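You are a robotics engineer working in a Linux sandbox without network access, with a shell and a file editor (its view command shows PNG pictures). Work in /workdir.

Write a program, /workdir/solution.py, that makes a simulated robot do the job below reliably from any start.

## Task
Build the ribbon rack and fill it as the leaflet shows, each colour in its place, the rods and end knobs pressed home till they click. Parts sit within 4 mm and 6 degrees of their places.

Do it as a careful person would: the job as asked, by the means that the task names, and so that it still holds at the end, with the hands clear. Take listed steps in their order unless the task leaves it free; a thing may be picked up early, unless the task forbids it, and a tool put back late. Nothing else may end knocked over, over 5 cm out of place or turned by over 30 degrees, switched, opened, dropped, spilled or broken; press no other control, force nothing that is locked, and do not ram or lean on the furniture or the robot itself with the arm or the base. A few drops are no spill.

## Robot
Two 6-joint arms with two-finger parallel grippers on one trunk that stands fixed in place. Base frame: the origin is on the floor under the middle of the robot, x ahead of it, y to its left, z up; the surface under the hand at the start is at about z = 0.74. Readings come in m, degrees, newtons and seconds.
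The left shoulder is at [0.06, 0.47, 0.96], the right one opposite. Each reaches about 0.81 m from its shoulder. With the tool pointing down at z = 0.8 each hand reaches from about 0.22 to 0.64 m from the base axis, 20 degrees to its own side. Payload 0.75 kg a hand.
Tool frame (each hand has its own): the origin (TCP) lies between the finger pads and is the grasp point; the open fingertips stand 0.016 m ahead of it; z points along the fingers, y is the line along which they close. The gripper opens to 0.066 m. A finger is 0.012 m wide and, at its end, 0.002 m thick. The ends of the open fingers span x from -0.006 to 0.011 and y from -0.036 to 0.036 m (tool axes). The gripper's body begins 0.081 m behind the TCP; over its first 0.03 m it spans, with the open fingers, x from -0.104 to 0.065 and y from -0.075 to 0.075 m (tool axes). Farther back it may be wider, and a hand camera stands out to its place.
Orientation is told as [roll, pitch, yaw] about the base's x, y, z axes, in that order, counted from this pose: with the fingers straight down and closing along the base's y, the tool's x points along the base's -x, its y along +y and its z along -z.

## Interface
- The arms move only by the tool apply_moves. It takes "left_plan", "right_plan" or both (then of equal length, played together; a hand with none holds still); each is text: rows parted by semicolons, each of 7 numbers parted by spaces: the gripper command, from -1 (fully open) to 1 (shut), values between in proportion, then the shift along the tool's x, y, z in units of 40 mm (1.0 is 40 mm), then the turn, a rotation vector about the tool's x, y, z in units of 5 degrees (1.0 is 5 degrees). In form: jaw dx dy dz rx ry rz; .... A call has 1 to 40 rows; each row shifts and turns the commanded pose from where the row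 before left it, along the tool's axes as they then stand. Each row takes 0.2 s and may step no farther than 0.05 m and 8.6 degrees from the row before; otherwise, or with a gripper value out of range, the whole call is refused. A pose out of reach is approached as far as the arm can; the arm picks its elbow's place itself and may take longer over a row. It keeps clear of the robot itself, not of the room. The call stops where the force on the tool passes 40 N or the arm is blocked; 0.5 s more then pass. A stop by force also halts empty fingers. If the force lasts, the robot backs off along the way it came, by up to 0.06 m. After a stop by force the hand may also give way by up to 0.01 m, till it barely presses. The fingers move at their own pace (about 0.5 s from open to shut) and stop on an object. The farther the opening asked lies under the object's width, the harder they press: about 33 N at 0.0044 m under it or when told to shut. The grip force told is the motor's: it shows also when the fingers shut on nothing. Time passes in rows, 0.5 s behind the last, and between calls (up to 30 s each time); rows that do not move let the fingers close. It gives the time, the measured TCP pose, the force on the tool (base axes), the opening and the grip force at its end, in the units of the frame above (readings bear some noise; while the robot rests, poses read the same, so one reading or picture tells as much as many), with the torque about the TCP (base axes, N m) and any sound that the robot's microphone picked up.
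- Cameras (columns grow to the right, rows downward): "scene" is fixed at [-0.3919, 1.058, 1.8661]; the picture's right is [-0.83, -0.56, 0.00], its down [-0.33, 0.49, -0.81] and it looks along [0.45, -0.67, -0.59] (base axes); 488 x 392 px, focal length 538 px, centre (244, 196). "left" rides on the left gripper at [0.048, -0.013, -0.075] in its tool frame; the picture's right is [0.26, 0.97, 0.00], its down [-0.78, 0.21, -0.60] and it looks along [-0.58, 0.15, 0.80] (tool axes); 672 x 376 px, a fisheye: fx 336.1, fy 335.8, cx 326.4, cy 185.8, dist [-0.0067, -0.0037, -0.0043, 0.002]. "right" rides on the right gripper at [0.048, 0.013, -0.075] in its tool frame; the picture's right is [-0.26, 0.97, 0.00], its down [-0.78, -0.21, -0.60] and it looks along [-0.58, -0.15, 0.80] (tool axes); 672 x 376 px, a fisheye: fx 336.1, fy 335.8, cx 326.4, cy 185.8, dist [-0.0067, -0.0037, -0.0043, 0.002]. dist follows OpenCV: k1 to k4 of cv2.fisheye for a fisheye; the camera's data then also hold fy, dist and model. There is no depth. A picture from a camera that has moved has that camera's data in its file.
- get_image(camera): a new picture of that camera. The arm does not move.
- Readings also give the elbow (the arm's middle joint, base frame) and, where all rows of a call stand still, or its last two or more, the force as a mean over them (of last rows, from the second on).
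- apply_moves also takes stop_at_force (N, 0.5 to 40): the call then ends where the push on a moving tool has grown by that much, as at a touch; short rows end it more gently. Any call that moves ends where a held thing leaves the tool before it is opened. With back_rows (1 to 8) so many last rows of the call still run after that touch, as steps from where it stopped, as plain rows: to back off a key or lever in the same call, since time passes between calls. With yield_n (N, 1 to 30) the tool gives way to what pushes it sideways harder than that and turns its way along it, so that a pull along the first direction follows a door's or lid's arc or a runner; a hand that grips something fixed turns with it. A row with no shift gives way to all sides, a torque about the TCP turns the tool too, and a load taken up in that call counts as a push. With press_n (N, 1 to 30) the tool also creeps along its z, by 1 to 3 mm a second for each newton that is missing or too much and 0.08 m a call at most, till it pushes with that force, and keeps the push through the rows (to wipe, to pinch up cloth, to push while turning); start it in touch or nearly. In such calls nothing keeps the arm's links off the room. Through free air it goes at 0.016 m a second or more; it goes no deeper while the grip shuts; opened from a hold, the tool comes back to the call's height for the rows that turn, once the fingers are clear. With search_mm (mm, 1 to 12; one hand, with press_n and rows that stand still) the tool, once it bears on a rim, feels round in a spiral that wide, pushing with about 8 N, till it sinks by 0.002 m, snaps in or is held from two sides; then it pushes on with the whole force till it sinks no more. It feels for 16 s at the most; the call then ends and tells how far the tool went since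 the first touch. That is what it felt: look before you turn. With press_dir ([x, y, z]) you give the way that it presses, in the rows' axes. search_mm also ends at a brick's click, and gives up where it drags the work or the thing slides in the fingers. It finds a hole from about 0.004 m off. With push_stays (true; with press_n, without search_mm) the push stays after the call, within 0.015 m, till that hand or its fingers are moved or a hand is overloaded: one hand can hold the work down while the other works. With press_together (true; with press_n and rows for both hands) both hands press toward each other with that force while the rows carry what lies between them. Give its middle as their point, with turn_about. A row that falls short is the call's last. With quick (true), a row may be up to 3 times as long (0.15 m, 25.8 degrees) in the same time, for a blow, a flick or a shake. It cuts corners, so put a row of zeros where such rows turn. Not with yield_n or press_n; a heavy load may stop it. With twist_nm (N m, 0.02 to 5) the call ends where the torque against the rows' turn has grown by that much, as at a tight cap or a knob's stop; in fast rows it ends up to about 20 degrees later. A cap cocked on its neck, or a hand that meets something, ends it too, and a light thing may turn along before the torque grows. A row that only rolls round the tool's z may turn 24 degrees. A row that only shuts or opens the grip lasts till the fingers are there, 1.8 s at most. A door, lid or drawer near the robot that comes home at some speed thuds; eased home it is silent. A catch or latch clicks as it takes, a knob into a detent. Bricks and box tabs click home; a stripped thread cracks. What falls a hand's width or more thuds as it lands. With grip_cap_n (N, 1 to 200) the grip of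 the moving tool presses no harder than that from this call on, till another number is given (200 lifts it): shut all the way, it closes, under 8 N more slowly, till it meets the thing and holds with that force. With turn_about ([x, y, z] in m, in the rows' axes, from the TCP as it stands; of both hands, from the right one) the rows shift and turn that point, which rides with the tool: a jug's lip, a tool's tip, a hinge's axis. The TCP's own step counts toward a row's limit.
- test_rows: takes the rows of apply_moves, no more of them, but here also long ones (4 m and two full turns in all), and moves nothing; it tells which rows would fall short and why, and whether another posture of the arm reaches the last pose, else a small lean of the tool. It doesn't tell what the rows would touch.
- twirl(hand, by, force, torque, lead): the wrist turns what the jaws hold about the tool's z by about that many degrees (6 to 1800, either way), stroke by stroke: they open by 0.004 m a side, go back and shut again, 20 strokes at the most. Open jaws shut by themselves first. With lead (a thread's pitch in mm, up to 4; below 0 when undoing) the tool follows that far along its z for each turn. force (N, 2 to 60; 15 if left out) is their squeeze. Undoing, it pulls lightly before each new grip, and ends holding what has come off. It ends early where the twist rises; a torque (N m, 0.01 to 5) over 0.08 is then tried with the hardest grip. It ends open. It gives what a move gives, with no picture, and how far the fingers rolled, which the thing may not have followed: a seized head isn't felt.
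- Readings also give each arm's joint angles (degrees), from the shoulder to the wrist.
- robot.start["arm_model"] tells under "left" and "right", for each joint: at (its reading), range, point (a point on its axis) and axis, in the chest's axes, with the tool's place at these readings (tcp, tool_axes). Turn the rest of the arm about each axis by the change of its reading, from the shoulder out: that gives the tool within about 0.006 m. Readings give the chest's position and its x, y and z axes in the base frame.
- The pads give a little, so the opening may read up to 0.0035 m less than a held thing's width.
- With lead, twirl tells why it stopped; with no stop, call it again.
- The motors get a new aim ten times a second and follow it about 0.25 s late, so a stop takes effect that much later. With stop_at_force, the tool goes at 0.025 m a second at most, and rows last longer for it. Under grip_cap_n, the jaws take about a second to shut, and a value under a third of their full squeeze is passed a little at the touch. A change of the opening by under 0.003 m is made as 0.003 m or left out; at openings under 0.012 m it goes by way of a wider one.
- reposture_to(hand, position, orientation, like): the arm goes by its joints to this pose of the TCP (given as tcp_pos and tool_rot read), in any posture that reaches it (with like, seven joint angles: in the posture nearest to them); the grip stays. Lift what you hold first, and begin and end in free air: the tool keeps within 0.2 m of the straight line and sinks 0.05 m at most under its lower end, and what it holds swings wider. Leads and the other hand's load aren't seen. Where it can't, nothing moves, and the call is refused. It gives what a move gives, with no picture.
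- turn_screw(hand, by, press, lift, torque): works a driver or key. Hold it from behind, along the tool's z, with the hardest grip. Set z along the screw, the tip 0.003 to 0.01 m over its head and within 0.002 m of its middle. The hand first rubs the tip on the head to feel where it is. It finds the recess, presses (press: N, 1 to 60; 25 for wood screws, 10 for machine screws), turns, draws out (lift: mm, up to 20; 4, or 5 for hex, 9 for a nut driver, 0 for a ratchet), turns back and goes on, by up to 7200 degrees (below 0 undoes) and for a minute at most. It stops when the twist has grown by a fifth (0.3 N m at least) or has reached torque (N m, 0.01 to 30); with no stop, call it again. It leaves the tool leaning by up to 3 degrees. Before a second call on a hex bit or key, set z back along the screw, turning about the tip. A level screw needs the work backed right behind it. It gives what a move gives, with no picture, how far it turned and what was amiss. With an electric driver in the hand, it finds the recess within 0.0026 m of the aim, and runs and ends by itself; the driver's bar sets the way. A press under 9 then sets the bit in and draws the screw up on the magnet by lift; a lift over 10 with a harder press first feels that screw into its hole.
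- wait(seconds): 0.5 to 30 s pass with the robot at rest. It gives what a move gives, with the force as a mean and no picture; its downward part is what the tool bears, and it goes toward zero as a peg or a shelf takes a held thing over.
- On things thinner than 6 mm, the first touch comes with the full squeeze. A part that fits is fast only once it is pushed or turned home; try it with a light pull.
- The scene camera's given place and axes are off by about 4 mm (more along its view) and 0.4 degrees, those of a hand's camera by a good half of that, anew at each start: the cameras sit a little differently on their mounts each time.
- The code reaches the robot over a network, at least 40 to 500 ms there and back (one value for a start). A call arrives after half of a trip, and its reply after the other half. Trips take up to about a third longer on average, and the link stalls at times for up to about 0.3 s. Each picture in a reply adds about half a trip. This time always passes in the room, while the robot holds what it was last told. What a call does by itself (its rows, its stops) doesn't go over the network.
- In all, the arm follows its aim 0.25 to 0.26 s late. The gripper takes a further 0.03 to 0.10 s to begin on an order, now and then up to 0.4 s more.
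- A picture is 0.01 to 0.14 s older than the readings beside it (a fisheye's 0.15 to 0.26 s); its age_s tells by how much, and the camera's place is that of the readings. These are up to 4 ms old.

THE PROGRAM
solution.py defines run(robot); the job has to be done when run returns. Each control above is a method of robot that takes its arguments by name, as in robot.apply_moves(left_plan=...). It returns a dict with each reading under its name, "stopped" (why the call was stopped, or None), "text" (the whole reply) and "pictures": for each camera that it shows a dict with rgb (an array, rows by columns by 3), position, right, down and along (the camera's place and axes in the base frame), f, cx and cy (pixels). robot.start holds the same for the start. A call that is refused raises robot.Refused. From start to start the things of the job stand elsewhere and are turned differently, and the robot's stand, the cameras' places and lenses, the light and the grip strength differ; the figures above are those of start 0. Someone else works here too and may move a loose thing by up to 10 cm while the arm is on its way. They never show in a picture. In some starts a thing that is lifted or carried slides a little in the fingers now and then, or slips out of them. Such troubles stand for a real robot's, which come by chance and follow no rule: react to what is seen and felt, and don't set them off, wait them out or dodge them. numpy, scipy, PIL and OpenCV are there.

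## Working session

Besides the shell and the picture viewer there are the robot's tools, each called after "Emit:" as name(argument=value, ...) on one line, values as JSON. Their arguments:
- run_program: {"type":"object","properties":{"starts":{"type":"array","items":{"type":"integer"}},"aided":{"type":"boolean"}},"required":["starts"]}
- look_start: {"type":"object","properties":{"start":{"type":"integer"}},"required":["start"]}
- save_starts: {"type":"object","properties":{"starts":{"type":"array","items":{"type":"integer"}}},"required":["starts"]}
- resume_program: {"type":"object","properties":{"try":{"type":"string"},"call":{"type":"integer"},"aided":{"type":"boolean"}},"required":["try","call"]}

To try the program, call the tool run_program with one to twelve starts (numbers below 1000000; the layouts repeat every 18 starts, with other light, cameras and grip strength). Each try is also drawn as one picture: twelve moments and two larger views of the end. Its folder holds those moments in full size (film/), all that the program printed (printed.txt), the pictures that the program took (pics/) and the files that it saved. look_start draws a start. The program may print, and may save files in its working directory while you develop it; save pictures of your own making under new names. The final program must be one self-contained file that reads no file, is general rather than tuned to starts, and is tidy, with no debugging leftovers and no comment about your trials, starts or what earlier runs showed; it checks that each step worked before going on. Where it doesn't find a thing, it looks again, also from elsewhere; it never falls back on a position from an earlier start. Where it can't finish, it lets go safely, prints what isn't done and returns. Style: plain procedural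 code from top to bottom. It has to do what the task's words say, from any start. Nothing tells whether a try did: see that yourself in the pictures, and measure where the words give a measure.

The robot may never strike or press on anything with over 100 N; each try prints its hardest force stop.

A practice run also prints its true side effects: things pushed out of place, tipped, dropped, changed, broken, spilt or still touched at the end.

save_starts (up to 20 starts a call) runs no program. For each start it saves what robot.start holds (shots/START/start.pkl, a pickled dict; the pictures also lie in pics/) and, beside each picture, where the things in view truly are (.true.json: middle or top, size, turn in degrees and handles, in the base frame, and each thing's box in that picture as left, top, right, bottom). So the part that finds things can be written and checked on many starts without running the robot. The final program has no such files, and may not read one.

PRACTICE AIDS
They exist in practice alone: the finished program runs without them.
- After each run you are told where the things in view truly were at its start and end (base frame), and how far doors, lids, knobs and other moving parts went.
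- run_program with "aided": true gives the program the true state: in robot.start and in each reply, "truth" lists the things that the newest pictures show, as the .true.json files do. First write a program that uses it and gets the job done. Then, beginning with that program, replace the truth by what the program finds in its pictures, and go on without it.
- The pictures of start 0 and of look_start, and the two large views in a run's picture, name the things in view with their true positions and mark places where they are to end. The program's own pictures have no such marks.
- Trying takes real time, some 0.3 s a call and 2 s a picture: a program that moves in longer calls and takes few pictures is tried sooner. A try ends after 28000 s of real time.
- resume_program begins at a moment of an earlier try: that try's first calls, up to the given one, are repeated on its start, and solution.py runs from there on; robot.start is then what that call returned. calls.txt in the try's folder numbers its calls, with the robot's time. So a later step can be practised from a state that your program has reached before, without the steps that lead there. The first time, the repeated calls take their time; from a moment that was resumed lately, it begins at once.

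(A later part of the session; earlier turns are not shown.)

```bash
cd /workdir/w; cat p3_filter.py
```

```text
# ---------------------------------------------------------------- the filter
# Each thing has a pose on its parent (None: the room) and six places in the covariance, for a small twist
# in its own frame. A hand's parent pose is what its readings and its arm's errors give.

ARM_SPREAD = np.r_[np.full(6, 2 * DEG), np.full(4, 0.7 * DEG), np.full(3, 10 * MM), np.full(3, 4 * MM),
                   np.full(3, 0.7 * DEG)]       # joint offsets, sag of four joints, arm's place, tool's place
WOBBLE = np.r_[np.full(3, 0.7 * MM), np.full(3, 0.2 * DEG)]     # what these errors leave unexplained
READ_MOUNT = {"left": from_twist(np.array([0.0477, -0.0126, -0.0738, -0.5434, -0.419, 1.2644])),
              "right": from_twist(np.array([0.0477, 0.0128, -0.0753, -0.448, -0.583, 1.7593]))}
MOUNT = {hand: pose(READ_MOUNT[hand][:3, :3], [0.048, 0.013 * SIDE[hand], -0.0757]) for hand in HANDS}

things = {}
arms = {}
world = {}


def spread(mm, degrees, axes=None):
    """A covariance from spreads along and about some axes."""
    A = adjoint(pose(axes))
    return A @ np.diag(np.r_[np.ones(3) * mm * MM, np.ones(3) * degrees * DEG] ** 2) @ A.T


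def reserve(count):
    size = len(world["cov"])
    world["cov"] = np.pad(world["cov"], (0, count))
    return slice(size, size + count)


def put(name, parent, T, cov, form=None):
    """Sets a thing's pose anew, forgetting what was known of it."""
    if name not in things:
        things[name] = {"at": reserve(6), "shape": form}
    thing = things[name]
    thing.update(parent=parent, pose=T, lost=False)
    world["cov"][thing["at"], :] = world["cov"][:, thing["at"]] = 0
    world["cov"][thing["at"], thing["at"]] = cov


def loosen(name, cov):
    world["cov"][things[name]["at"], things[name]["at"]] += cov


def relax(name, home, keep, cov):
    """Lets a thing's pose fall back toward a home, about which it varies by cov; keep is the share that stays."""
    thing = things[name]
    thing["pose"] = home @ from_twist(to_twist(inverse(home) @ thing["pose"]) * keep)
    world["cov"][thing["at"], :] *= keep
    world["cov"][:, thing["at"]] *= keep
    loosen(name, cov * (1 - keep ** 2))


def true_tool(hand, read):
    """Where the tool is at a reading, and how that depends on the arm's errors (a twist in the room)."""
    errors = arms[hand]["errors"]
    q = joints_for(hand, read)
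    ideal, points, axes = links(hand, q)
    weight = np.einsum("ij,ij->i", np.cross(ideal[:3, 3] - ideal[:3, 2] * 0.1 - points, Z), axes)
    sag = np.zeros((6, 4))
    sag[1:5] = np.diag(weight[1:5] / [0.5, 0.3, 0.1, 0.1])
    bent, points, axes = links(hand, q + (errors[:6] + sag @ errors[6:10]) / DEG)
    T = moved(bent @ inverse(ideal) @ read, errors[10:13]) @ from_twist(errors[13:])
    joints = np.column_stack([np.cross(points + errors[10:13], axes), axes]).T
    return T, np.hstack([joints, joints @ sag, np.eye(6, 3), adjoint(T)])


def ease(hand, T):
    """How many degrees the nearest joint is from a limit or a singular posture when the tool is truly at T;
    below 0, it is out of reach."""
    errors = arms[hand]["errors"]
    q = joints_for(hand, moved(T @ from_twist(-errors[13:]), -errors[10:13])) - errors[:6] / DEG
    return min(68 - q[1], q[2] - 26, 150 - q[2], 120 - abs(q[3]), q[4] - 12, 118 - q[4], 168 - abs(q[5]))


def where(name):
    if name is None:
        return np.eye(4)
    return (arms[name]["tool"] if name in HANDS else where(things[name]["parent"])) @ things[name]["pose"]


def on(parent, name):
    """A thing's pose in another thing's frame."""
    return inverse(where(parent)) @ where(name)


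def riding(name, carrier):
    return name is not None and (name == carrier or riding(things[name]["parent"], carrier))


def root(name):
    """The thing, on the table or in a hand, on which a thing rides."""
    parent = things[name]["parent"]
    return name if parent is None or parent in HANDS else root(parent)


def lost(name):
    return things[root(name)]["lost"]


def family(carrier):
    """A thing and all that rides on it."""
    return [name for name in things if riding(name, carrier)]


def dependence(name):
    """How a thing's pose, as a twist in the room, depends on the filter's state."""
    A = np.zeros((6, len(world["cov"])))
    while name is not None:
        A[:, things[name]["at"]] = adjoint(where(name))
        if name in HANDS:
            A[:, arms[name]["at"]] = arms[name]["slopes"]
        name = things[name]["parent"]
    return A


def relation(name, against):
    """How a thing's pose relative to another thing, as a twist in its own frame, depends on the state."""
    return adjoint(inverse(where(name))) @ (dependence(name) - dependence(against))


def doubt(name, against):
    A = relation(name, against)
    return A @ world["cov"] @ A.T


def hand_over(name, parent):
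    """Lets a thing ride on another parent from now on."""
    thing, A, cov = things[name], relation(name, parent), world["cov"]
    rows = A @ cov
    rows[:, thing["at"]] = rows @ A.T
    cov[thing["at"], :], cov[:, thing["at"]] = rows, rows.T
    thing.update(pose=on(parent, name), parent=parent)


def measure(name, against, T, cov):
    """Corrects the filter by a thing's pose on another thing, known to within cov."""
    A = relation(name, against)
    gain = world["cov"] @ A.T @ np.linalg.inv(A @ world["cov"] @ A.T + cov)
    correct(snapshot(), gain @ to_twist(inverse(on(against, name)) @ T))
    world["cov"] = world["cov"] - gain @ (A @ world["cov"])


def snapshot():
    return {n: t["pose"] for n, t in things.items()}, {h: a["errors"] for h, a in arms.items()}


def correct(start, change):
    """Sets the state to a snapshot plus a change."""
    for name, T in start[0].items():
        step = change[things[name]["at"]]
        things[name]["pose"] = T @ from_twist(step) if step.any() else T
    for hand, arm in arms.items():
        arm["errors"] = start[1][hand] + change[arm["at"]]
        arm["tool"], arm["slopes"] = true_tool(hand, arm["read"])


def note_pose(hand, read):
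    """Takes a new reading of a tool's pose; the unexplained error is renewed as the arm moves."""
    arm = arms[hand]
    distance, angle = apart(arm["read"], read)
    relax(hand, np.eye(4), np.exp(-(distance + angle * 0.003) / 0.06 - 0.01), np.diag(WOBBLE ** 2))
    arm["read"] = read
    arm["tool"], arm["slopes"] = true_tool(hand, read)


def read_pose(reply, hand):
    roll, pitch, yaw = reply[hand + "_tool_rot"]
    return pose(turn(Z, yaw) @ turn(Y, pitch) @ turn(X, roll) @ DOWN, reply[hand + "_tcp_pos"])


def note_gap(hand, gap):
    arms[hand]["gap"] = gap
    for side in (-1, 1):
        things[f"{hand} finger {side}"]["pose"] = pose(None, Y * side * gap / 2)


def start_filter(reply):
    for table in (things, arms, world):
        table.clear()
    world.update(cov=np.zeros((0, 0)), white={})
    for hand in HANDS:
        read = read_pose(reply, hand)
        arm = arms[hand] = {"at": reserve(len(ARM_SPREAD)), "errors": np.zeros(len(ARM_SPREAD)), "read": read}
        arm["tool"], arm["slopes"] = true_tool(hand, read)
        cov = np.diag(ARM_SPREAD ** 2)
        tip = np.hstack([np.eye(3), -skew(read[:3, 3])]) @ arm["slopes"]      # the tool's place is off by a few mm only
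        gain = cov @ tip.T @ np.linalg.inv(tip @ cov @ tip.T + np.eye(3) * (9 * MM) ** 2)
        world["cov"][arm["at"], arm["at"]] = cov - gain @ tip @ cov
        put(hand, None, np.eye(4), np.diag(WOBBLE ** 2), hand_shape())
        put(hand + " eye", hand, MOUNT[hand], spread(2.2, 0.25))
        for side in (-1, 1):
            put(f"{hand} finger {side}", hand, np.eye(4), spread(0, 0), finger_shape(side, True))
        note_gap(hand, reply[hand + "_finger_gap"])


# ---------------------------------------------------------------- pictures

# log(red / green), log(blue / green) against the table's grey: mean, spread along and across the way from
# grey to that mean; then the least and the most brightness against the table's.
COLOURS = {
    "lit walnut": (0.36, -0.32, 0.12, 0.055, 0.08, 1.1), "shaded walnut": (0.12, -0.34, 0.06, 0.08, 0.05, 0.33),
    "beech": (0.26, -0.44, 0.11, 0.05, 0.3, 3.0),
    "felt": (-0.42, -0.28, 0.14, 0.07, 0.15, 1.5), "plywood": (0.27, -0.33, 0.1, 0.05, 0.2, 1.1),
    "finger": (0.03, -0.06, 0.08, 0.08, 0.0, 0.75), "black": (0.02, -0.04, 0.07, 0.07, 0.0, 0.75),
    "red": (1.0, -0.02, 0.3, 0.12, 0.1, 2.0), "orange": (0.55, -0.85, 0.25, 0.12, 0.2, 2.5),
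    "yellow": (0.16, -1.1, 0.35, 0.1, 0.2, 2.5), "green": (-0.65, -0.62, 0.25, 0.12, 0.1, 2.0),
    "blue": (-0.5, 0.5, 0.22, 0.12, 0.1, 2.0), "purple": (0.42, 0.72, 0.25, 0.12, 0.1, 2.0),
    "pink": (0.58, 0.24, 0.2, 0.1, 0.25, 2.5), "teal": (-0.85, -0.06, 0.3, 0.09, 0.1, 2.0)}
BLENDS = {"walnut": ("lit walnut", "shaded walnut"),
          "ribbon": ("red", "orange", "yellow", "green", "blue", "purple", "pink", "teal")}
NO_MARKS = np.zeros((0, 4))


def project(lens, points):
    """Pixels of points in the camera's frame."""
    radius = np.hypot(points[..., 0], points[..., 1]) + 1e-12
    angle = np.arctan2(radius, points[..., 2])
    scale = angle * np.polyval(np.r_[lens["dist"][::-1], 1], np.minimum(angle, 1.4) ** 2) / radius
    return points[..., :2] * scale[..., None] * [lens["f"], lens["fy"]] + [lens["cx"], lens["cy"]]


def pixel_step(lens, points, directions):
    """Pixels that points move for each metre along directions."""
    return (project(lens, points + directions * 1e-5) - project(lens, points)) / 1e-5


def in_frame(view, pixels, border=3):
    size = np.array(view["image"].shape[1::-1])
    inside = ((pixels > border) & (pixels < size - 1 - border)).all(-1)
    return inside & (np.linalg.norm(pixels - [view["lens"]["cx"], view["lens"]["cy"]], axis=-1) < 345)


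def sample(image, pixels):
    flat = pixels.reshape(-1, 2).astype(np.float32)
    rows = np.pad(flat, ((0, -len(flat) % 256 + 256), (0, 0))).reshape(-1, 256, 2)
    values = cv2.remap(image, rows, None, cv2.INTER_LINEAR, borderMode=cv2.BORDER_REPLICATE)
    return values.reshape(-1, *image.shape[2:])[:len(flat)].reshape(pixels.shape[:-1] + image.shape[2:])


def tint(rgb):
    """Two logarithmic colour ratios and the logarithm of the brightness."""
    logs = np.log(rgb + 8.0)
    return np.stack([logs[..., 0] - logs[..., 1], logs[..., 2] - logs[..., 1], np.log(rgb.mean(-1) + 2.0)], -1)


def likeness(tints, colour):
    """From 0 to 1: how well tints (against the table's) go with a colour."""
    if colour in BLENDS:
        return np.max([likeness(tints, one) for one in BLENDS[colour]], axis=0)
    red, blue, along, across, dark, bright = COLOURS[colour]
    way = unit([red, blue])
    a, b = tints[..., 0] - red, tints[..., 1] - blue
    off = ((a * way[0] + b * way[1]) / along) ** 2 + ((b * way[0] - a * way[1]) / across) ** 2
    light = np.maximum(0, np.maximum(np.log(dark + 1e-3) - tints[..., 2], tints[..., 2] - np.log(bright)))
    return 1 / (1 + ((off + (light / 0.1) ** 2) / 6) ** 2)


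def crosses(solid, eye, rays, lengths):
    """Which rays from the eye pass through a solid before they end."""
    margin = 0.3 * MM
    if "planes" in solid:
        planes, offsets, near, far = solid["planes"], solid["offsets"] - margin, 0, lengths
    else:
        axis, start = solid["axis"], eye - solid["start"]
        planes = np.array([-axis, axis])
        offsets = planes @ solid["start"] + [-margin, solid["length"] - margin]
        flat, start = rays - np.outer(rays @ axis, axis), start - axis * (start @ axis)
        a, b = (flat ** 2).sum(1) + 1e-12, flat @ start
        chord = np.sqrt(np.maximum(b * b - a * (start @ start - (solid["radius"] - margin) ** 2), 0))
        near, far = np.maximum((-b - chord) / a, 0), np.minimum((-b + chord) / a, lengths)
    slopes = rays @ planes.T + 1e-12
    meets = (offsets - planes @ eye) / slopes
    return np.maximum(near, np.where(slopes < 0, meets, -9).max(1)) < np.minimum(far, np.where(slopes > 0, meets, 9).min(1))


def hidden(hand, points, names):
    """Which points, in the frame of a hand's camera, lie behind one of these things."""
    lengths = np.linalg.norm(points, axis=1)
    rays = points / lengths[:, None]
    covered = np.zeros(len(points), bool)
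    camera = inverse(where(hand + " eye"))
    for name in names if len(points) else ():
        T = camera @ where(name)
        eye = inverse(T)[:3, 3]
        for solid in things[name]["shape"]["solids"]:
            centre = apply(T, solid["centre"])
            ahead = rays @ centre
            near = np.flatnonzero((centre @ centre - np.maximum(ahead, 0) ** 2 < solid["reach"] ** 2)
                                  & (lengths > ahead - solid["reach"]) & ~covered)
            if len(near):
                covered[near] = crosses(solid, eye, rays[near] @ T[:3, :3], lengths[near])
    return covered


def facing_edges(form, eye):
    """The edge points of a shape that face an eye: place, direction, way out, kind (OUTLINE if against the
    background), the spacing that they stand for and the edge's rounding."""
    rows = [form["edges"]]
    for solid in form["solids"]:
        if solid.get("sides"):
            axis, to_eye = solid["axis"], eye - solid["start"]
            to_eye = to_eye - axis * (to_eye @ axis)
            cosine = min(solid["radius"] / np.linalg.norm(to_eye), 1)
            for side in (-1, 1):
                out = unit(to_eye) * cosine + side * np.cross(axis, unit(to_eye)) * np.sqrt(1 - cosine ** 2)
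                a = (solid["start"] + out * solid["radius"]) / MM
                rows.append(straight_edge(a, a + axis * solid["length"] / MM, out + 0.3 * unit(to_eye),
                                          out - 0.3 * unit(to_eye), OUTLINE))
    rows = np.vstack(rows)
    sight = eye - rows[:, :3]
    sight /= np.linalg.norm(sight, axis=1)[:, None]
    a, b, kind = (sight * rows[:, 6:9]).sum(1), (sight * rows[:, 9:12]).sum(1), rows[:, 12]
    if form["colour"] == "finger":
        return rows[:, :3], rows[:, 3:6], rows[:, 6:9], np.full(len(rows), OUTLINE), rows[:, 13], rows[:, 14]
    outline = (a * b < 0) & (kind != HOLLOW)
    keep = outline | ((kind == CREASE) & (np.minimum(a, b) > 0.12)) | ((kind == HOLLOW) & (a > 0.25))
    corner = (rows[:, 6:9] + rows[:, 9:12]) / (1 + (rows[:, 6:9] * rows[:, 9:12]).sum(1))[:, None]
    out = np.where(outline[:, None], rows[:, 6:9] * abs(b)[:, None] + rows[:, 9:12] * abs(a)[:, None], corner)
    out /= np.linalg.norm(out, axis=1)[:, None]
    points = rows[:, :3] + (out - corner) * rows[:, 14:]
    out = np.where((kind == HOLLOW)[:, None], rows[:, 9:12], out)
    return points[keep], rows[keep, 3:6], out[keep], np.where(outline, OUTLINE, kind)[keep], *rows[keep, 13:].T


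def visible_edges(view, names):
    """The edge points of these things that the picture should show, some 4 pixels apart."""
    hand, lens = view["hand"], view["lens"]
    camera = inverse(where(hand + " eye"))
    found = []
    for number, name in enumerate(names):
        T = camera @ where(name)
        local, along, out, kind, spacing, rounding = facing_edges(things[name]["shape"], inverse(T)[:3, 3])
        points, out = apply(T, local), out @ T[:3, :3].T
        pixels, runs = project(lens, points), pixel_step(lens, points, along @ T[:3, :3].T)
        speed = np.linalg.norm(runs, axis=1) + 1e-9
        normals = runs[:, ::-1] * [-1, 1] / speed[:, None]
        normals *= np.sign((pixel_step(lens, points, out) * normals).sum(1))[:, None]
        keep = in_frame(view, pixels) & (points[:, 2] > 0) & (spacing * speed > 3)
        keep &= name.startswith(hand) | (sample(view["fingers"], pixels) < 0.5)
        distances = np.linalg.norm(points, axis=1)
        corners = points * (1 - 4 * MM * (kind == HOLLOW) / distances)[:, None] + out * 0.42 * rounding[:, None]
        beyond = (corners + out * 0.008 * distances[:, None]) * 3
        found.append(np.column_stack([local, corners, beyond, pixels, normals, kind, np.full(len(kind), number)])[keep])
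    found = np.vstack(found)
    solid = [name for name, thing in things.items() if thing["shape"] and not lost(name) and name != hand]
    fingers = [name for name in solid if name.startswith(hand)]
    colours = np.array([things[name]["shape"]["colour"] for name in names])[found[:, 14].astype(int)]
    for colour in ("walnut", "beech"):
        rows = np.flatnonzero((colours == colour) & (found[:, 13] == OUTLINE))
        alike = [name for name in solid if things[name]["shape"]["colour"] == colour]
        found[rows[hidden(hand, found[rows, 6:9], alike)], 13] = FAINT
    covered = hidden(hand, found[:, 3:6], set(solid) - set(fingers))
    found = found[~covered & ~(hidden(hand, found[:, 3:6], fingers) & (colours != "finger"))]
    return {"local": found[:, :3], "pixels": found[:, 9:11], "normals": found[:, 11:13], "kind": found[:, 13],
            "thing": found[:, 14].astype(int)}


def paint(view, names, grow):
    """A mask of where these things lie in the picture, grown by some pixels."""
    mask = np.zeros(view["image"].shape[:2], np.uint8)
    camera = inverse(where(view["hand"] + " eye"))
    for name in names:
        for solid in things[name]["shape"]["solids"]:
            corners = apply(camera @ where(name), solid["corners"])
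            corners = corners[corners[:, 2] > 0.002]
            if len(corners) > 2:
                rim = corners[cv2.convexHull((corners[:, :2] / corners[:, 2:]).astype(np.float32), returnPoints=False)[:, 0]]
                steps = np.linspace(0, 1, 6, endpoint=False)[:, None]
                rim = (rim[:, None] * (1 - steps) + np.roll(rim, -1, 0)[:, None] * steps).reshape(-1, 3)
                cv2.fillPoly(mask, [project(view["lens"], rim).round().astype(np.int32)], 1)
    return cv2.dilate(mask, cv2.getStructuringElement(cv2.MORPH_ELLIPSE, (2 * grow + 1,) * 2)).astype(np.float32)


def edge_candidates(view, edges, names, widths):
    """Across each edge point, the three likeliest edges of the picture: offsets and scores."""
    reach = np.ceil(widths.max()) + 3
    steps = np.arange(-reach, reach + 0.1, 0.5)
    normals = edges["normals"][:, None]
    across = edges["pixels"][:, None] + steps[:, None] * normals
    rgb = sum(sample(view["image"], across + side * normals[..., ::-1] * [-1, 1]) for side in (-1, 0, 1)) / 3
    slope = np.linalg.norm(rgb[:, 2:] - rgb[:, :-2], axis=2)[:, 2:-2]
    before, peak, after = slope[:, :-2], slope[:, 1:-1], slope[:, 2:]
    inner, outer = rgb[:, :-8], rgb[:, 8:]
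    offsets = steps[4:-4] + np.clip(0.25 * (before - after) / np.minimum(before - 2 * peak + after, -1e-6), -0.25, 0.25)
    contrast = np.linalg.norm(inner - outer, axis=2) / (inner.mean(2) + outer.mean(2) + 50)
    score = np.clip(contrast / 0.12, 0, 1) * np.clip(peak / 5, 0, 1) * (0.8 + 0.2 * peak / (peak.max(1, keepdims=True) + 1e-6))
    tints = [tint(side) - view["white"] for side in (inner, outer)]
    for number, name in enumerate(names):
        rows = edges["thing"] == number
        inside, outside = (likeness(t[rows], things[name]["shape"]["colour"]) for t in tints)
        kind, darker = edges["kind"][rows, None], (tints[1] - tints[0])[rows, :, 2] < -0.03
        score[rows] *= np.select([(kind == OUTLINE) | (kind == FAINT), kind == CREASE],
                                 [(0.1 + 0.9 * inside) * (1 - 0.4 * outside), 0.7 * np.minimum(inside, outside)],
                                 (0.2 + 0.8 * inside) * darker)
    score *= (peak > before) & (peak >= after) & (abs(offsets) < widths[:, None])
    best = np.argsort(-score, axis=1)[:, :3]
    return np.take_along_axis(offsets, best, 1), np.take_along_axis(score, best, 1)


def edge_slopes(view, edges, relative):
    """How far the edge points have moved across their edges, and how that depends on their things' twists."""
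    T = np.array(relative)[edges["thing"]]
    points = np.einsum("nij,nj->ni", T[:, :3, :3], edges["local"]) + T[:, :3, 3]
    pixels = project(view["lens"], points)
    pull = np.column_stack([((project(view["lens"], points + T[:, :3, k] * 1e-5) - pixels) * edges["normals"]).sum(1)
                            for k in range(3)]) / 1e-5
    return ((pixels - edges["pixels"]) * edges["normals"]).sum(1), np.hstack([pull, np.cross(edges["local"], pull)])


def settle(view, names):
    """Fits these things' edges to the picture and corrects the filter's poses. Gives the covariance that
    follows and each thing's marks: for each edge point its pixel, its kind and whether it was found."""
    eye, count = view["hand"] + " eye", len(names)
    start, cov = snapshot(), world["cov"]
    model_error = block_diag(*[spread(0.08, 0.1) if "finger" in name else spread(0.15, 0.1) for name in names])
    extra, change = np.zeros(6 * count), np.zeros(len(cov))
    for stage in range(4):
        A = np.vstack([relation(name, eye) for name in names])
        before = A @ cov @ A.T + model_error
        edges = visible_edges(view, names)
        thing = edges["thing"]
        if len(thing) == 0:
            return cov, {name: NO_MARKS for name in names}
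        slopes = edge_slopes(view, edges, [on(eye, name) for name in names])[1]
        own = before.reshape(count, 6, count, 6)[np.arange(count), :, np.arange(count)]
        doubts = np.sqrt(np.einsum("ni,nij,nj->n", slopes, own[thing], slopes))
        widths = np.clip((3 * doubts + 2).clip(0, 18) / 2 ** stage, 3, None)
        offsets, scores = edge_candidates(view, edges, names, widths)
        for sharpen in (0.6, 0.4, 0.28):
            relative = [on(eye, name) @ from_twist(extra[6 * k:6 * k + 6]) for k, name in enumerate(names)]
            gone, slopes = edge_slopes(view, edges, relative)
            misses = offsets - gone[:, None]
            weights = scores / (1 + (misses / (widths * sharpen)[:, None]) ** 2) ** 2
            best = weights.argmax(1)[:, None]
            miss, weight, score = (np.take_along_axis(v, best, 1)[:, 0] for v in (misses, weights, scores))
            weighted = slopes * (weight / (widths * 0.3) ** 2)[:, None]
            H = block_diag(*[weighted[thing == k].T @ slopes[thing == k] for k in range(count)])
            pull = np.concatenate([weighted[thing == k].T @ miss[thing == k] for k in range(count)])
            mixing = np.linalg.inv(np.eye(6 * count) + H @ before)
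            force = mixing @ (pull + H @ (A @ change + extra))
            change, extra = cov @ (A.T @ force), model_error @ force
            correct(start, change)
        if widths.max() <= 3:
            break
    after = cov - cov @ A.T @ (mixing @ H) @ A @ cov
    good = (abs(miss) < 1.2) & (score > 0.15)
    marks = np.column_stack([edges["pixels"], edges["kind"], good])
    counted = (edges["kind"] != HOLLOW) | ~np.isin(names, KNOBS)[thing]      # a knob's hole is judged apart
    return (after + after.T) / 2, {name: marks[counted & (thing == k)] for k, name in enumerate(names)}


def support(marks, kinds=(OUTLINE, HOLLOW, FAINT)):
    """How many edge points of these kinds should show, and which share of them was found."""
    marks = marks[np.isin(marks[:, 2], kinds)]
    count = np.where((marks[:, 2] == FAINT) & (marks[:, 3] == 0), 0.35, 1).sum()
    return count, marks[:, 3].sum() / max(1, count)


def agreement(marks, name):
    """For a thing and all that rides on it: edge points found less those missed, and the share found."""
    points, share = support(np.vstack([NO_MARKS] + [rows for other, rows in marks.items() if riding(other, name)]))
    return points * (2 * share - 1), share if points >= 12 else 1


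def evidence(marks, name):
    """What speaks for a guess at a thing's pose: its agreement, the creases found, and the edges of other things
    that it leaves in sight."""
    others = sum(max(0, agreement({other: rows}, other)[0]) for other, rows in marks.items() if not riding(other, name))
    return agreement(marks, name)[0] + others + sum(rows[rows[:, 2] == CREASE, 3].sum() for rows in marks.values())


def pixel_doubts(view, names):
    """For each thing of which the picture should show enough: by how many pixels its edges may be off."""
    eye, edges = view["hand"] + " eye", visible_edges(view, names)
    slopes = edge_slopes(view, edges, [on(eye, name) for name in names])[1]
    own = [slopes[edges["thing"] == k] for k in range(len(names))]
    return {name: np.sqrt(((rows @ doubt(name, eye)) * rows).sum(1).mean())
            for name, rows in zip(names, own) if len(rows) >= 6}


def fit(view, sought=()):
    """Corrects the filter by a picture, beginning with the sought things and those whose places in it are best
    known, each with all that rides on it. Things whose edges aren't where they should be are left out."""
    hand, view["marks"] = view["hand"], {}
    unseen = (OTHER[hand], hand) if arms[hand]["gap"] < 8 * MM else OTHER[hand]
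    left = [name for name, thing in things.items() if thing["shape"] and len(thing["shape"]["edges"])
            and not lost(name) and not name.startswith(unseen)]
    for first in (True, False):
        doubts = pixel_doubts(view, left) if left else {}
        least = min([value for name, value in doubts.items() if things[name]["parent"] != hand], default=0)
        limit = np.clip(1.25 * least, 5, 12) if first and not sought else 5
        roots = {root(name) for name, value in doubts.items() if value < limit}
        names = [name for name in doubts if root(name) in roots or any(riding(name, one) for one in sought)]
        left = [name for name in doubts if name not in names]
        start = snapshot()
        while names:
            cov, marks = settle(view, names)
            view["marks"].update(marks)
            poor = [name for name in names if support(marks[name])[1] < (0.5 if doubts[name] < 3 else 0.65)
                    or root(name) not in sought and agreement(marks, root(name))[1] < 0.6]
            if not poor:
                world["cov"] = cov
                break
            correct(start, np.zeros(len(cov)))
            names = [name for name in names if name not in poor]


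def plane_pixels(view, points):
    """Pixels of points of the room, and whether the picture shows them past the fingers."""
    local = apply(inverse(where(view["hand"] + " eye")), points)
    pixels = project(view["lens"], local)
    return pixels, in_frame(view, pixels) & (local[..., 2] > 0) & (sample(view["fingers"], pixels) < 0.5)


def make_view(hand, picture):
    """Takes in a hand's picture with the reading that comes with it."""
    axes = np.column_stack([picture["right"], picture["down"], picture["along"]])
    u, _, v = np.linalg.svd(axes)
    note_pose(hand, pose(u @ v, picture["position"]) @ inverse(READ_MOUNT[hand]))
    view = {"hand": hand, "read": arms[hand]["read"], "marks": {},
            "lens": {key: picture[key] for key in ("f", "fy", "cx", "cy", "dist")},
            "image": cv2.GaussianBlur(picture["rgb"].astype(np.float32), (0, 0), 0.6)}
    fingers = [f"{hand} finger {side}" for side in (-1, 1)]
    view["fingers"] = paint(view, fingers, 5 if hand in world["white"] else 16)
    xs, ys = np.meshgrid(np.arange(0.3, 0.66, 0.008), np.arange(-0.6, 0.55, 0.008))
    pixels, shown = plane_pixels(view, np.column_stack([xs.ravel(), ys.ravel(), np.full(xs.size, TABLE)]))
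    tints = tint(sample(view["image"], pixels[shown]))
    tints = tints[(tints[:, 2] > np.log(55)) & (tints[:, 2] < np.log(215))]
    white = world["white"].get(hand, np.array([0, 0.03, np.log(130)]))
    for window in (0.06, 0.04) if hand in world["white"] else (0.22, 0.12, 0.06):
        grey = tints[np.linalg.norm(tints[:, :2] - white[:2], axis=1) < window]
        if len(grey) > 150:
            white = np.median(grey, axis=0)
    world["white"].setdefault(hand, white)
    view["white"] = white.astype(np.float32)
    return view
```

```bash
cd /workdir/w; cat p4_find.py; grep -n "log(\|mark(\|print(\|open(" /tmp/final_try.py
```

```text
# ---------------------------------------------------------------- finding things

def footprints(group, T, eye, height, size, cell):
    """For each colour of some shapes that lie at T: where the eye sees it, cast on a level plane."""
    labels = np.zeros((size, size), np.uint8)
    colours = sorted({form["colour"] for form, _ in group})
    for form, place in group:
        for solid in form["solids"]:
            rays = apply(T @ place, solid["corners"]) - eye
            cast = eye[:2] + rays[:, :2] * (height - eye[2]) / np.minimum(rays[:, 2:], -0.02)
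            corners = cv2.convexHull(((cast - T[:2, 3]) / cell + size // 2).astype(np.float32))
            cv2.fillConvexPoly(labels, (corners * 16).astype(np.int32), colours.index(form["colour"]) + 1, shift=4)
    return {colour: (labels == k + 1).astype(np.float32) for k, colour in enumerate(colours)}


def scan(view, group, rest, centre, reach, yaws, cell, known=()):
    """Slides and turns a group of shapes over the picture, as it lies level in a resting pose. Gives the
    best pose for each turn with its score (1 at the most), the best first. known: things that cover their places."""
    eye = where(view["hand"] + " eye")[:3, 3]
    radius = max(np.linalg.norm(apply(place, solid["corners"]), axis=1).max()
                 for form, place in group for solid in form["solids"])
    half = int((radius * 1.3 + 0.012) / cell)
    steps = np.arange(-int(reach / cell) - half, int(reach / cell) + half + 1) * cell
    grid = np.stack(np.broadcast_arrays(centre[0] + steps, centre[1] + steps[:, None], rest[2, 3]), -1)
    pixels, shown = plane_pixels(view, grid)
    shown &= sample(paint(view, known, 2), pixels) < 0.5
    tints = tint(sample(view["image"], pixels)) - view["white"]
    matches = {colour: ((2 * likeness(tints, colour) - 1) * shown).astype(np.float32)
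                for colour in {form["colour"] for form, _ in group}}
    band = np.ones((2 * int(np.clip(radius / 12 / cell, 2, 3)) + 1,) * 2)
    results = []
    for yaw in yaws:
        T = pose(turn(Z, yaw), [centre[0], centre[1], 0]) @ rest
        scores = 0
        for colour, inside in footprints(group, T, eye, rest[2, 3], 2 * half + 1, cell).items():
            rim, around = inside - cv2.erode(inside, band), cv2.dilate(inside, band) - inside
            template = sum(share * mask / (mask.sum() + 1) for share, mask in ((0.3, inside), (0.3, rim), (-0.4, around)))
            scores = scores + cv2.matchTemplate(matches[colour], template, cv2.TM_CCORR) / len(matches)
        _, score, _, (column, row) = cv2.minMaxLoc(scores)
        results.append((score, moved(T, [steps[column + half], steps[row + half], 0])))
    return sorted(results, key=lambda result: -result[0])


def seen(marks, name, share=0.6, count=12, kinds=(OUTLINE, HOLLOW, FAINT)):
    points, found = support(marks.get(name, NO_MARKS), kinds)
    return points >= count and found >= share


def save_filter():
    return snapshot(), world["cov"].copy(), {n: (t["parent"], t["lost"]) for n, t in things.items()}


def restore_filter(saved):
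    world["cov"] = saved[1].copy()
    for name, (parent, missing) in saved[2].items():
        things[name].update(parent=parent, lost=missing)
    correct(saved[0], np.zeros(len(saved[1])))


def find_eye(view):
    """Finds how a camera sits on its hand by the fingers' outlines. Gives the share of them that was found."""
    hand, fits = view["hand"], []
    eye, fingers = hand + " eye", [f"{hand} finger {side}" for side in (-1, 1)]
    for step in np.ndindex(3, 3, 3):
        put(eye, hand, moved(MOUNT[hand], (np.array(step) - 1) * 3 * MM), spread(1.5, 0.2))
        share = support(np.vstack(list(settle(view, fingers)[1].values())))[1]
        fits.append((share - apart(MOUNT[hand], things[eye]["pose"])[0] * 4, things[eye]["pose"]))
    share, T = max(fits, key=lambda option: option[0])
    put(eye, hand, pose(MOUNT[hand][:3, :3], T[:3, 3]), spread(0.8, 0.25))
    fit(view, fingers)
    view["fingers"] = paint(view, fingers, 5)
    return share


def freedom(name):
    """The frame, given in a thing's own, in whose xy plane it may slide: that of the pads, of its rod, the level
    or, for a hand, that of the other hand's picture."""
    if name in HANDS:
        return pose(on(name, OTHER[name] + " eye")[:3, :3])
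    if things[name]["parent"] in HANDS:
        return inverse(things[name]["pose"]) @ pose(turn(X, 90), [0.0025, 0, 0.008])
    return pose(on(things[name]["parent"] if things[name]["parent"] in RODS else None, name)[:3, :3].T)


def unsettle(name, mm, degrees):
    """Allows for a thing having slid."""
    A, tilt = adjoint(freedom(name)), degrees / 4 * (things[name]["parent"] in HANDS)
    loosen(name, A @ spread([mm, mm, mm * (name in HANDS)], [tilt, tilt, degrees]) @ A.T)


def joined(marks):
    """The marks of several pictures, by thing."""
    return {name: np.vstack([one.get(name, NO_MARKS) for one in marks]) for name in things if any(name in one for one in marks)}


def fit_all(views, sought):
    """Fits some pictures, each with the hand where it was then. Gives their marks."""
    for view in views:
        now = arms[view["hand"]]["read"]
        note_pose(view["hand"], view["read"])
        fit(view, sought)
        note_pose(view["hand"], now)
    return joined([view["marks"] for view in views])


def second_guess(views, name, before, sought, steps):
    """Tries whether a thing fits the pictures better some steps off (along, across and round), starting from
    the filter as it was before them. Gives the filter from which the better fit starts."""
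    first, first_marks = save_filter(), [view["marks"] for view in views]
    shown = [[other for other in marks if riding(other, name)] for marks in first_marks]
    mm = 8 if name in HANDS else 6 if things[name]["parent"] in HANDS else 12
    degrees = 2 if name in HANDS else 4 if name in HOLDERS else 12
    best = -np.inf, None
    for x, y, z in steps:
        restore_filter(before)
        F, marks = freedom(name), []
        things[name]["pose"] = things[name]["pose"] @ F @ shift(x * mm, y * mm, 0) @ pose(turn(Z, z * degrees)) @ inverse(F)
        unsettle(name, mm * 0.6, degrees * 0.6)
        for view, names in zip(views, shown):
            if names:
                world["cov"], found = settle(view, names)
                marks.append(found)
        score, share = agreement(joined(marks), name)
        if score > best[0]:
            best = score, things[name]["pose"]
        if share > 0.87 and score > 30:
            break
    restore_filter(before)
    things[name]["pose"] = best[1]
    unsettle(name, mm * 0.6, degrees * 0.6)
    guess = save_filter()
    old, new = joined(first_marks), fit_all(views, sought)
    if agreement(new, name)[0] > max(0, agreement(old, name)[0]) * 1.1 + 8 and evidence(new, name) > evidence(old, name):
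        return guess
    restore_filter(first)
    for view, marks in zip(views, first_marks):
        view["marks"] = marks
    return before


def follow(views, names):
    """Corrects the filter by some pictures, minding that these things may have slid. Gives the marks."""
    sought = list(dict.fromkeys(root(name) for name in names if not lost(name)))
    before = save_filter()
    marks = fit_all(views, sought)
    near = [(x, y, 0) for x in (0, -1, 1) for y in (0, -1, 1)] + [(0, 0, -1), (0, 0, 1)]
    far = [(x, y, z) for z in sorted(range(-8, 9), key=abs) for x, y in ((0, 0), (2, 0), (-2, 0), (0, 2), (0, -2))]
    outward = [(0, -y, 0) for y in (0.5, 1, 1.5, 2)]
    guesses = [(name, 0.85, outward) for name in names if name in SPOOLS and things[name]["parent"] in RODS]
    for name in sought:
        up = (where(name) @ freedom(name))[2, :2]
        sinking = [(*(-up * k), 0) for k in range(3, 8)] * (name == "upright")
        guesses += [(name, 0.8, near)] + [(name, 0.65, sinking + far)] * (things[name]["parent"] in HANDS)
    for name, share, steps in guesses:
        if agreement(marks, name)[1] < share:
            before = second_guess(views, name, before, sought, steps)
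            marks = joined([view["marks"] for view in views])
    return marks


HOLDERS = ("mat", "tray", "base")
SPOOL_HOMES = [(x, y, 34) for x in (-98, 0, 98) for y in (84, 28, -28, -84)]
RODS, KNOBS, SPOOLS = ([f"{kind} {k + 1}" for k in range(n)] for kind, n in (("rod", 3), ("knob", 3), ("spool", 12)))
LEAFLET = [("red", "orange", "yellow", "green", "blue"), ("purple", "pink", "purple", "pink"), ("teal", "black", "teal")]
SPOOL_COLOURS = [colour for row in LEAFLET for colour in row]


def add_parts():
    """Enters all things, as not yet found, with the parts in their holders."""
    for name, form in (("mat", mat_shape()), ("tray", tray_shape()), ("base", base_shape()), ("bar", bar_shape()),
                       ("stand", stand_shape())):
        put(name, None, np.eye(4), spread(0, 0), form)
        things[name]["lost"] = True
    put("slab", None, np.eye(4), spread(0, 0), slab_shape())
    put("upright", "mat", shift(-0.3, -0.6, 7 + TENON), spread([0.5, 0.3, 0.1], [0.3, 0.1, 0.2]), upright_shape())
    for name, home, end in zip(RODS, ROD_HOMES, ROD_ENDS):
        put(name, "mat", shift(*home), spread([0.3, 0.7, 0.2], [0.2, 0, 0.3]), rod_shape(end))
    for name, home in zip(KNOBS, KNOB_HOMES):
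        put(name, "mat", shift(*home), spread([0.3, 0.7, 0.2], [0.3, 0, 0.5]), knob_shape())
    for name, home in zip(SPOOLS, SPOOL_HOMES):
        put(name, "tray", shift(*home), spread([0.3, 0.7, 0.2], [0.3, 0, 0.3]), spool_shape("ribbon"))


def read_colours(view):
    """Adds what the picture shows of each spool's colour to its votes."""
    camera = where(view["hand"] + " eye")
    for name in SPOOLS:
        T = where(name)
        up = unit((inverse(T) @ camera)[:3, 3] * [1, 0, 1])
        rim = np.array([turn(Y, a) @ up * SPOOL_RADIUS * MM + Y * y * MM for a in range(-40, 41, 10) for y in (-3, 0, 3)])
        pixels, shown = plane_pixels(view, apply(T, rim))
        tints = tint(sample(view["image"], pixels[shown])) - view["white"]
        votes = np.array([likeness(tints, colour).sum() for colour in SPOOL_COLOURS])
        things[name]["votes"] = things[name].get("votes", 0) + votes
    rows, columns = linear_sum_assignment([-np.sqrt(things[name]["votes"]) for name in SPOOLS])
    for row, column in zip(rows, columns):
        things[SPOOLS[row]]["shape"]["colour"] = SPOOL_COLOURS[column]
        things[SPOOLS[row]]["sure"] = things[SPOOLS[row]]["votes"][column] > max(8, 0.8 * things[SPOOLS[row]]["votes"].max())


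def sunk(name):
    """Whether a part would lie inside something other than the mat or the tray."""
    if name in HOLDERS:
        return False
    around = obstacles(name, ["mat", "tray", "stand"] + family("left") + family("right"))
    return clearance(apply(where(name), skin(things[name]["shape"])), around, 0, 0) < -4 * MM


def try_poses(views, name, candidates, cov):
    """Fits a thing to some pictures from each of some poses in the room, and keeps the fit for which most
    speaks, of two much alike the earlier. A thing that is about where it was known to be corrects the
    arm's errors too. Gives the marks."""
    eye, saved, best = views[0]["hand"] + " eye", save_filter(), None
    for T in candidates:
        off = to_twist(inverse(where(name)) @ T)
        if lost(name) or off @ np.linalg.solve(doubt(name, eye) + cov(T) + spread(3, 2), off) > 16:
            put(name, None, T, cov(T))
        else:
            measure(name, eye, inverse(where(eye)) @ T, cov(T) + spread(3, 2))
        score = evidence(fit_all(views, [name]), name) - 1000 * sunk(name)
        if best is None or score > best[0] + 2 * len(views):
            best = score, [view["marks"] for view in views], save_filter()
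        restore_filter(saved)
    restore_filter(best[2])
    for view, marks in zip(views, best[1]):
        view["marks"] = marks
    return joined(best[1])


def level(mm, degrees, up=0.1, tilt=0.05):
    """The covariance of a thing that lies on something level, as a function of its pose."""
    return lambda T: spread([mm, mm, up], [tilt, tilt, degrees], T[:3, :3].T)


def find_holder(view, name, centre, yaws):
    """Looks for the mat, the tray or the base, with the parts that are on it."""
    parts = sorted(family(name)[1:], key=lambda part: on(name, part)[2, 3])
    group = [(things[one]["shape"], on(name, one)) for one in [name] + parts]
    rest = pose(None, [0, 0, TABLE + BASE_SIZE[2] * MM * (name == "base")])
    T = scan(view, group, rest, centre, 0.2, yaws, 5 * MM)[0][1]
    T = scan(view, group, rest, T[:2, 3], 0.05, heading(T) + np.arange(-6, 7, 2), 3 * MM)[0][1]
    bare, saved = name == "base" and not parts, save_filter()
    marks = try_poses([view], name, [T @ pose(turn(Z, yaw)) for yaw in ((0, 90, 180, 270) if bare else (0,))], level(8, 3))
    shown = [part for part in parts if seen(marks, part, 0, 8)]
    if (seen(marks, name, 0.7, 50) and 2 * sum(seen(marks, part, 0.6, 8) for part in shown) >= len(shown)
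            and (not bare or seen(marks, name, 0.6, 30, [HOLLOW]))):
        return True
    restore_filter(saved)
    return False


def rests(name):
    """The ways a part can lie on something level: its pose over that, and through how many degrees it may be turned."""
    if name == "bar":
        lying = [(shift(0, 0, 7.5) @ pose(turn(Y, a)), turns) for a, turns in ((90, 360), (112, 360), (180, 180))]
        return [(shift(0, 0, BAR_FOOT), 180)] + lying
    if name == "upright":
        return [(shift(0, 0, TENON), 360)] + [(shift(0, 0, UPRIGHT_HALF) @ pose(turn(X, a)), 360) for a in (90, -90)]
    if name in RODS:
        return [(shift(0, 0, 11.2) @ pose(turn(X, 3.5)), 360)]
    radius, half = (SPOOL_RADIUS, SPOOL_WIDTH / 2) if name in SPOOLS else (KNOB_RADIUS, KNOB_HALF)
    flat = [(shift(0, 0, half) @ pose(turn(X, a)), 1) for a in ((90,) if name in SPOOLS else (90, -90))]
    return flat + [(shift(0, 0, radius), 180)]


def ground(points):
    """The height of the table, or of the holder that lies on it, under the highest placed of some points."""
    height = TABLE
    for name in HOLDERS:
        plate = things[name]["shape"]["solids"][0]["corners"]
        local = apply(inverse(where(name)), points)
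        if not lost(name) and ((local > plate.min(0)) & (local < plate.max(0)))[:, :2].all(1).any():
            height = max(height, apply(where(name), plate)[:, 2].max())
    return height


def loose_poses(view, name, centre):
    """The poses at which a picture may show a part that lies about by itself."""
    form, eye = things[name]["shape"], where(view["hand"] + " eye")[:3, 3]
    alike = [other for other, thing in things.items() if thing["shape"] and thing["shape"]["colour"] == form["colour"]
             and not lost(other) and other not in (name, *HOLDERS)] + ["tray"] * (name == "bar")
    candidates = []
    for rest, turns in rests(name):
        found = scan(view, [(form, np.eye(4))], moved(rest, Z * (TABLE + 4 * MM)), centre, 0.18, range(0, turns, 10),
                     2 * MM, alike)
        kept = []
        for score, T in found:
            if len(kept) < 3 and score > 0.1 and all(apart(T, other)[0] > 0.012 or apart(T, other)[1] > 25 for other in kept):
                kept.append(T)
        for T in kept:
            rise = ground(T[None, :3, 3]) - TABLE - 4 * MM
            candidates.append(moved(T, (eye - T[:3, 3]) * rise / (eye[2] - T[2, 3])))
    return [T for T in candidates if T[0, 3] > world["middle"][0] - 0.195]      # short of the table's brown edge


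def find_loose(views, name, centre):
    """Looks in the first of some pictures for a part that lies about by itself, and judges by all of them."""
    saved, last = save_filter(), where(name)
    candidates = [last] * (not lost(name) and root(name) == name) + loose_poses(views[0], name, centre)
    if name in KNOBS:
        candidates = [T @ pose(turn(X, 180 * (T[:3, 1] @ last[:3, 1] < 0))) for T in candidates]
    if candidates:
        things[name].update(parent=None, pose=last, lost=True)
        marks = try_poses(views, name, candidates, level(4, 6, 3, 6))
        if seen(marks, name, 0.7, 14) and seen(views[0]["marks"], name, 0.6, 10) and not sunk(name):
            return True
    restore_filter(saved)
    return False


def tell_ends(view, name):
    """Turns a knob's pose end for end if the face in view lacks the hole that it should have, or the other way round."""
    hand, thing = view["hand"], things[name]
    T = on(hand + " eye", name)
    eye = inverse(T)[:3, 3]
    spokes = apply(T, np.array([Y * np.sign(eye[1]) * KNOB_HALF + turn(Y, angle) @ X * radius for angle in range(0, 360, 30)
                                for radius in (1, 2, 3, 3.6, 4.2, 4.8, 7, 8.5)]) * MM)
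    pixels = project(view["lens"], spokes)
    others = [other for other in things if things[other]["shape"] and not lost(other) and other not in (name, hand)]
    if (abs(unit(eye)[1]) < 0.36 or np.linalg.norm(eye) > 0.28 or not in_frame(view, pixels).all()
            or hidden(hand, spokes, others).any()):
        return
    light = sample(view["image"], pixels).mean(1).reshape(12, -1) + 5
    if (np.median(light[:, :-2].min(1) / light[:, -2:].mean(1)) < 0.7) != (eye[1] > 0):
        thing["pose"] = thing["pose"] @ pose(turn(X, 180))
        signs = np.array([1, -1, -1, 1, -1, -1])
        world["cov"][thing["at"], :] *= signs[:, None]
        world["cov"][:, thing["at"]] *= signs
536:# log(red / green), log(blue / green) against the table's grey: mean, spread along and across the way from
580:    logs = np.log(rgb + 8.0)
581:    return np.stack([logs[..., 0] - logs[..., 1], logs[..., 2] - logs[..., 1], np.log(rgb.mean(-1) + 2.0)], -1)
592:    light = np.maximum(0, np.maximum(np.log(dark + 1e-3) - tints[..., 2], tints[..., 2] - np.log(bright)))
866:    tints = tints[(tints[:, 2] > np.log(55)) & (tints[:, 2] < np.log(215))]
867:    white = world["white"].get(hand, np.array([0, 0.03, np.log(130)]))
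2022:            print(f"base: {trouble}")
2333:        print(f"{name}: {trouble}")
2438:            print(f"{name}: {trouble}")
2452:            print(f"{hand} hand: {trouble}")
2463:        print(f"bar: {trouble}")
2497:        print(f"Given up: {trouble}.")
2500:    print("Not done: " + ", ".join(wrong) if wrong else "The rack is built and filled.")
```

```bash
cd /workdir/w; sed -i 's/^                for colour in {form\["colour"\] for form, _ in group}}/               for colour in {form["colour"] for form, _ in group}}/' p4_find.py; python3 final.py; tail -32 /workdir/solution.py; python3 -c "
import ast;ast.parse(open('/workdir/solution.py').read())"; mkdir -p /workdir/bak/ctx18; cp p?_*.py /workdir/solution.py /workdir/bak/ctx18/; md5sum /workdir/solution.py
```

```text
unused: ['run'] twice: []
2500 lines; longest 128 over 130: 0
def inspect():
    """Looks at the rack from both sides. Gives the parts that are not in their places."""
    counts = {name: np.zeros(2) for name in places}
    for hand, azimuth in (("right", 50), ("left", -40)):
        make_room(OTHER[hand])
        travel({hand: plan_gaze(hand, apply(where("base"), [0, 0.02, 0.05]), 0.3, azimuth, 45)}, {hand: OPEN})
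        for name, marks in look_again(hand).items():
            points, share = support(marks)
            counts[name] = counts.get(name, 0) + np.array([points, points * share])
    return [name for name in places if not done(name) or counts[name][1] < 0.4 * counts[name][0] - 4]


def build():
    survey()
    list_places()
    secure_bar()
    place_base()
    for name in places:
        install(name)


def run(robot):
    start_arms(robot)
    add_parts()
    try:
        build()
        wrong = inspect()
    except (Trouble, world["robot"].Refused) as trouble:
        print(f"Given up: {trouble}.")
        wrong = [name for name in places if not done(name)] or ["the rack"]
    free_hands()
    print("Not done: " + ", ".join(wrong) if wrong else "The rack is built and filled.")
f202211c81c1624b82dcd6183757c65f  /workdir/solution.py
```

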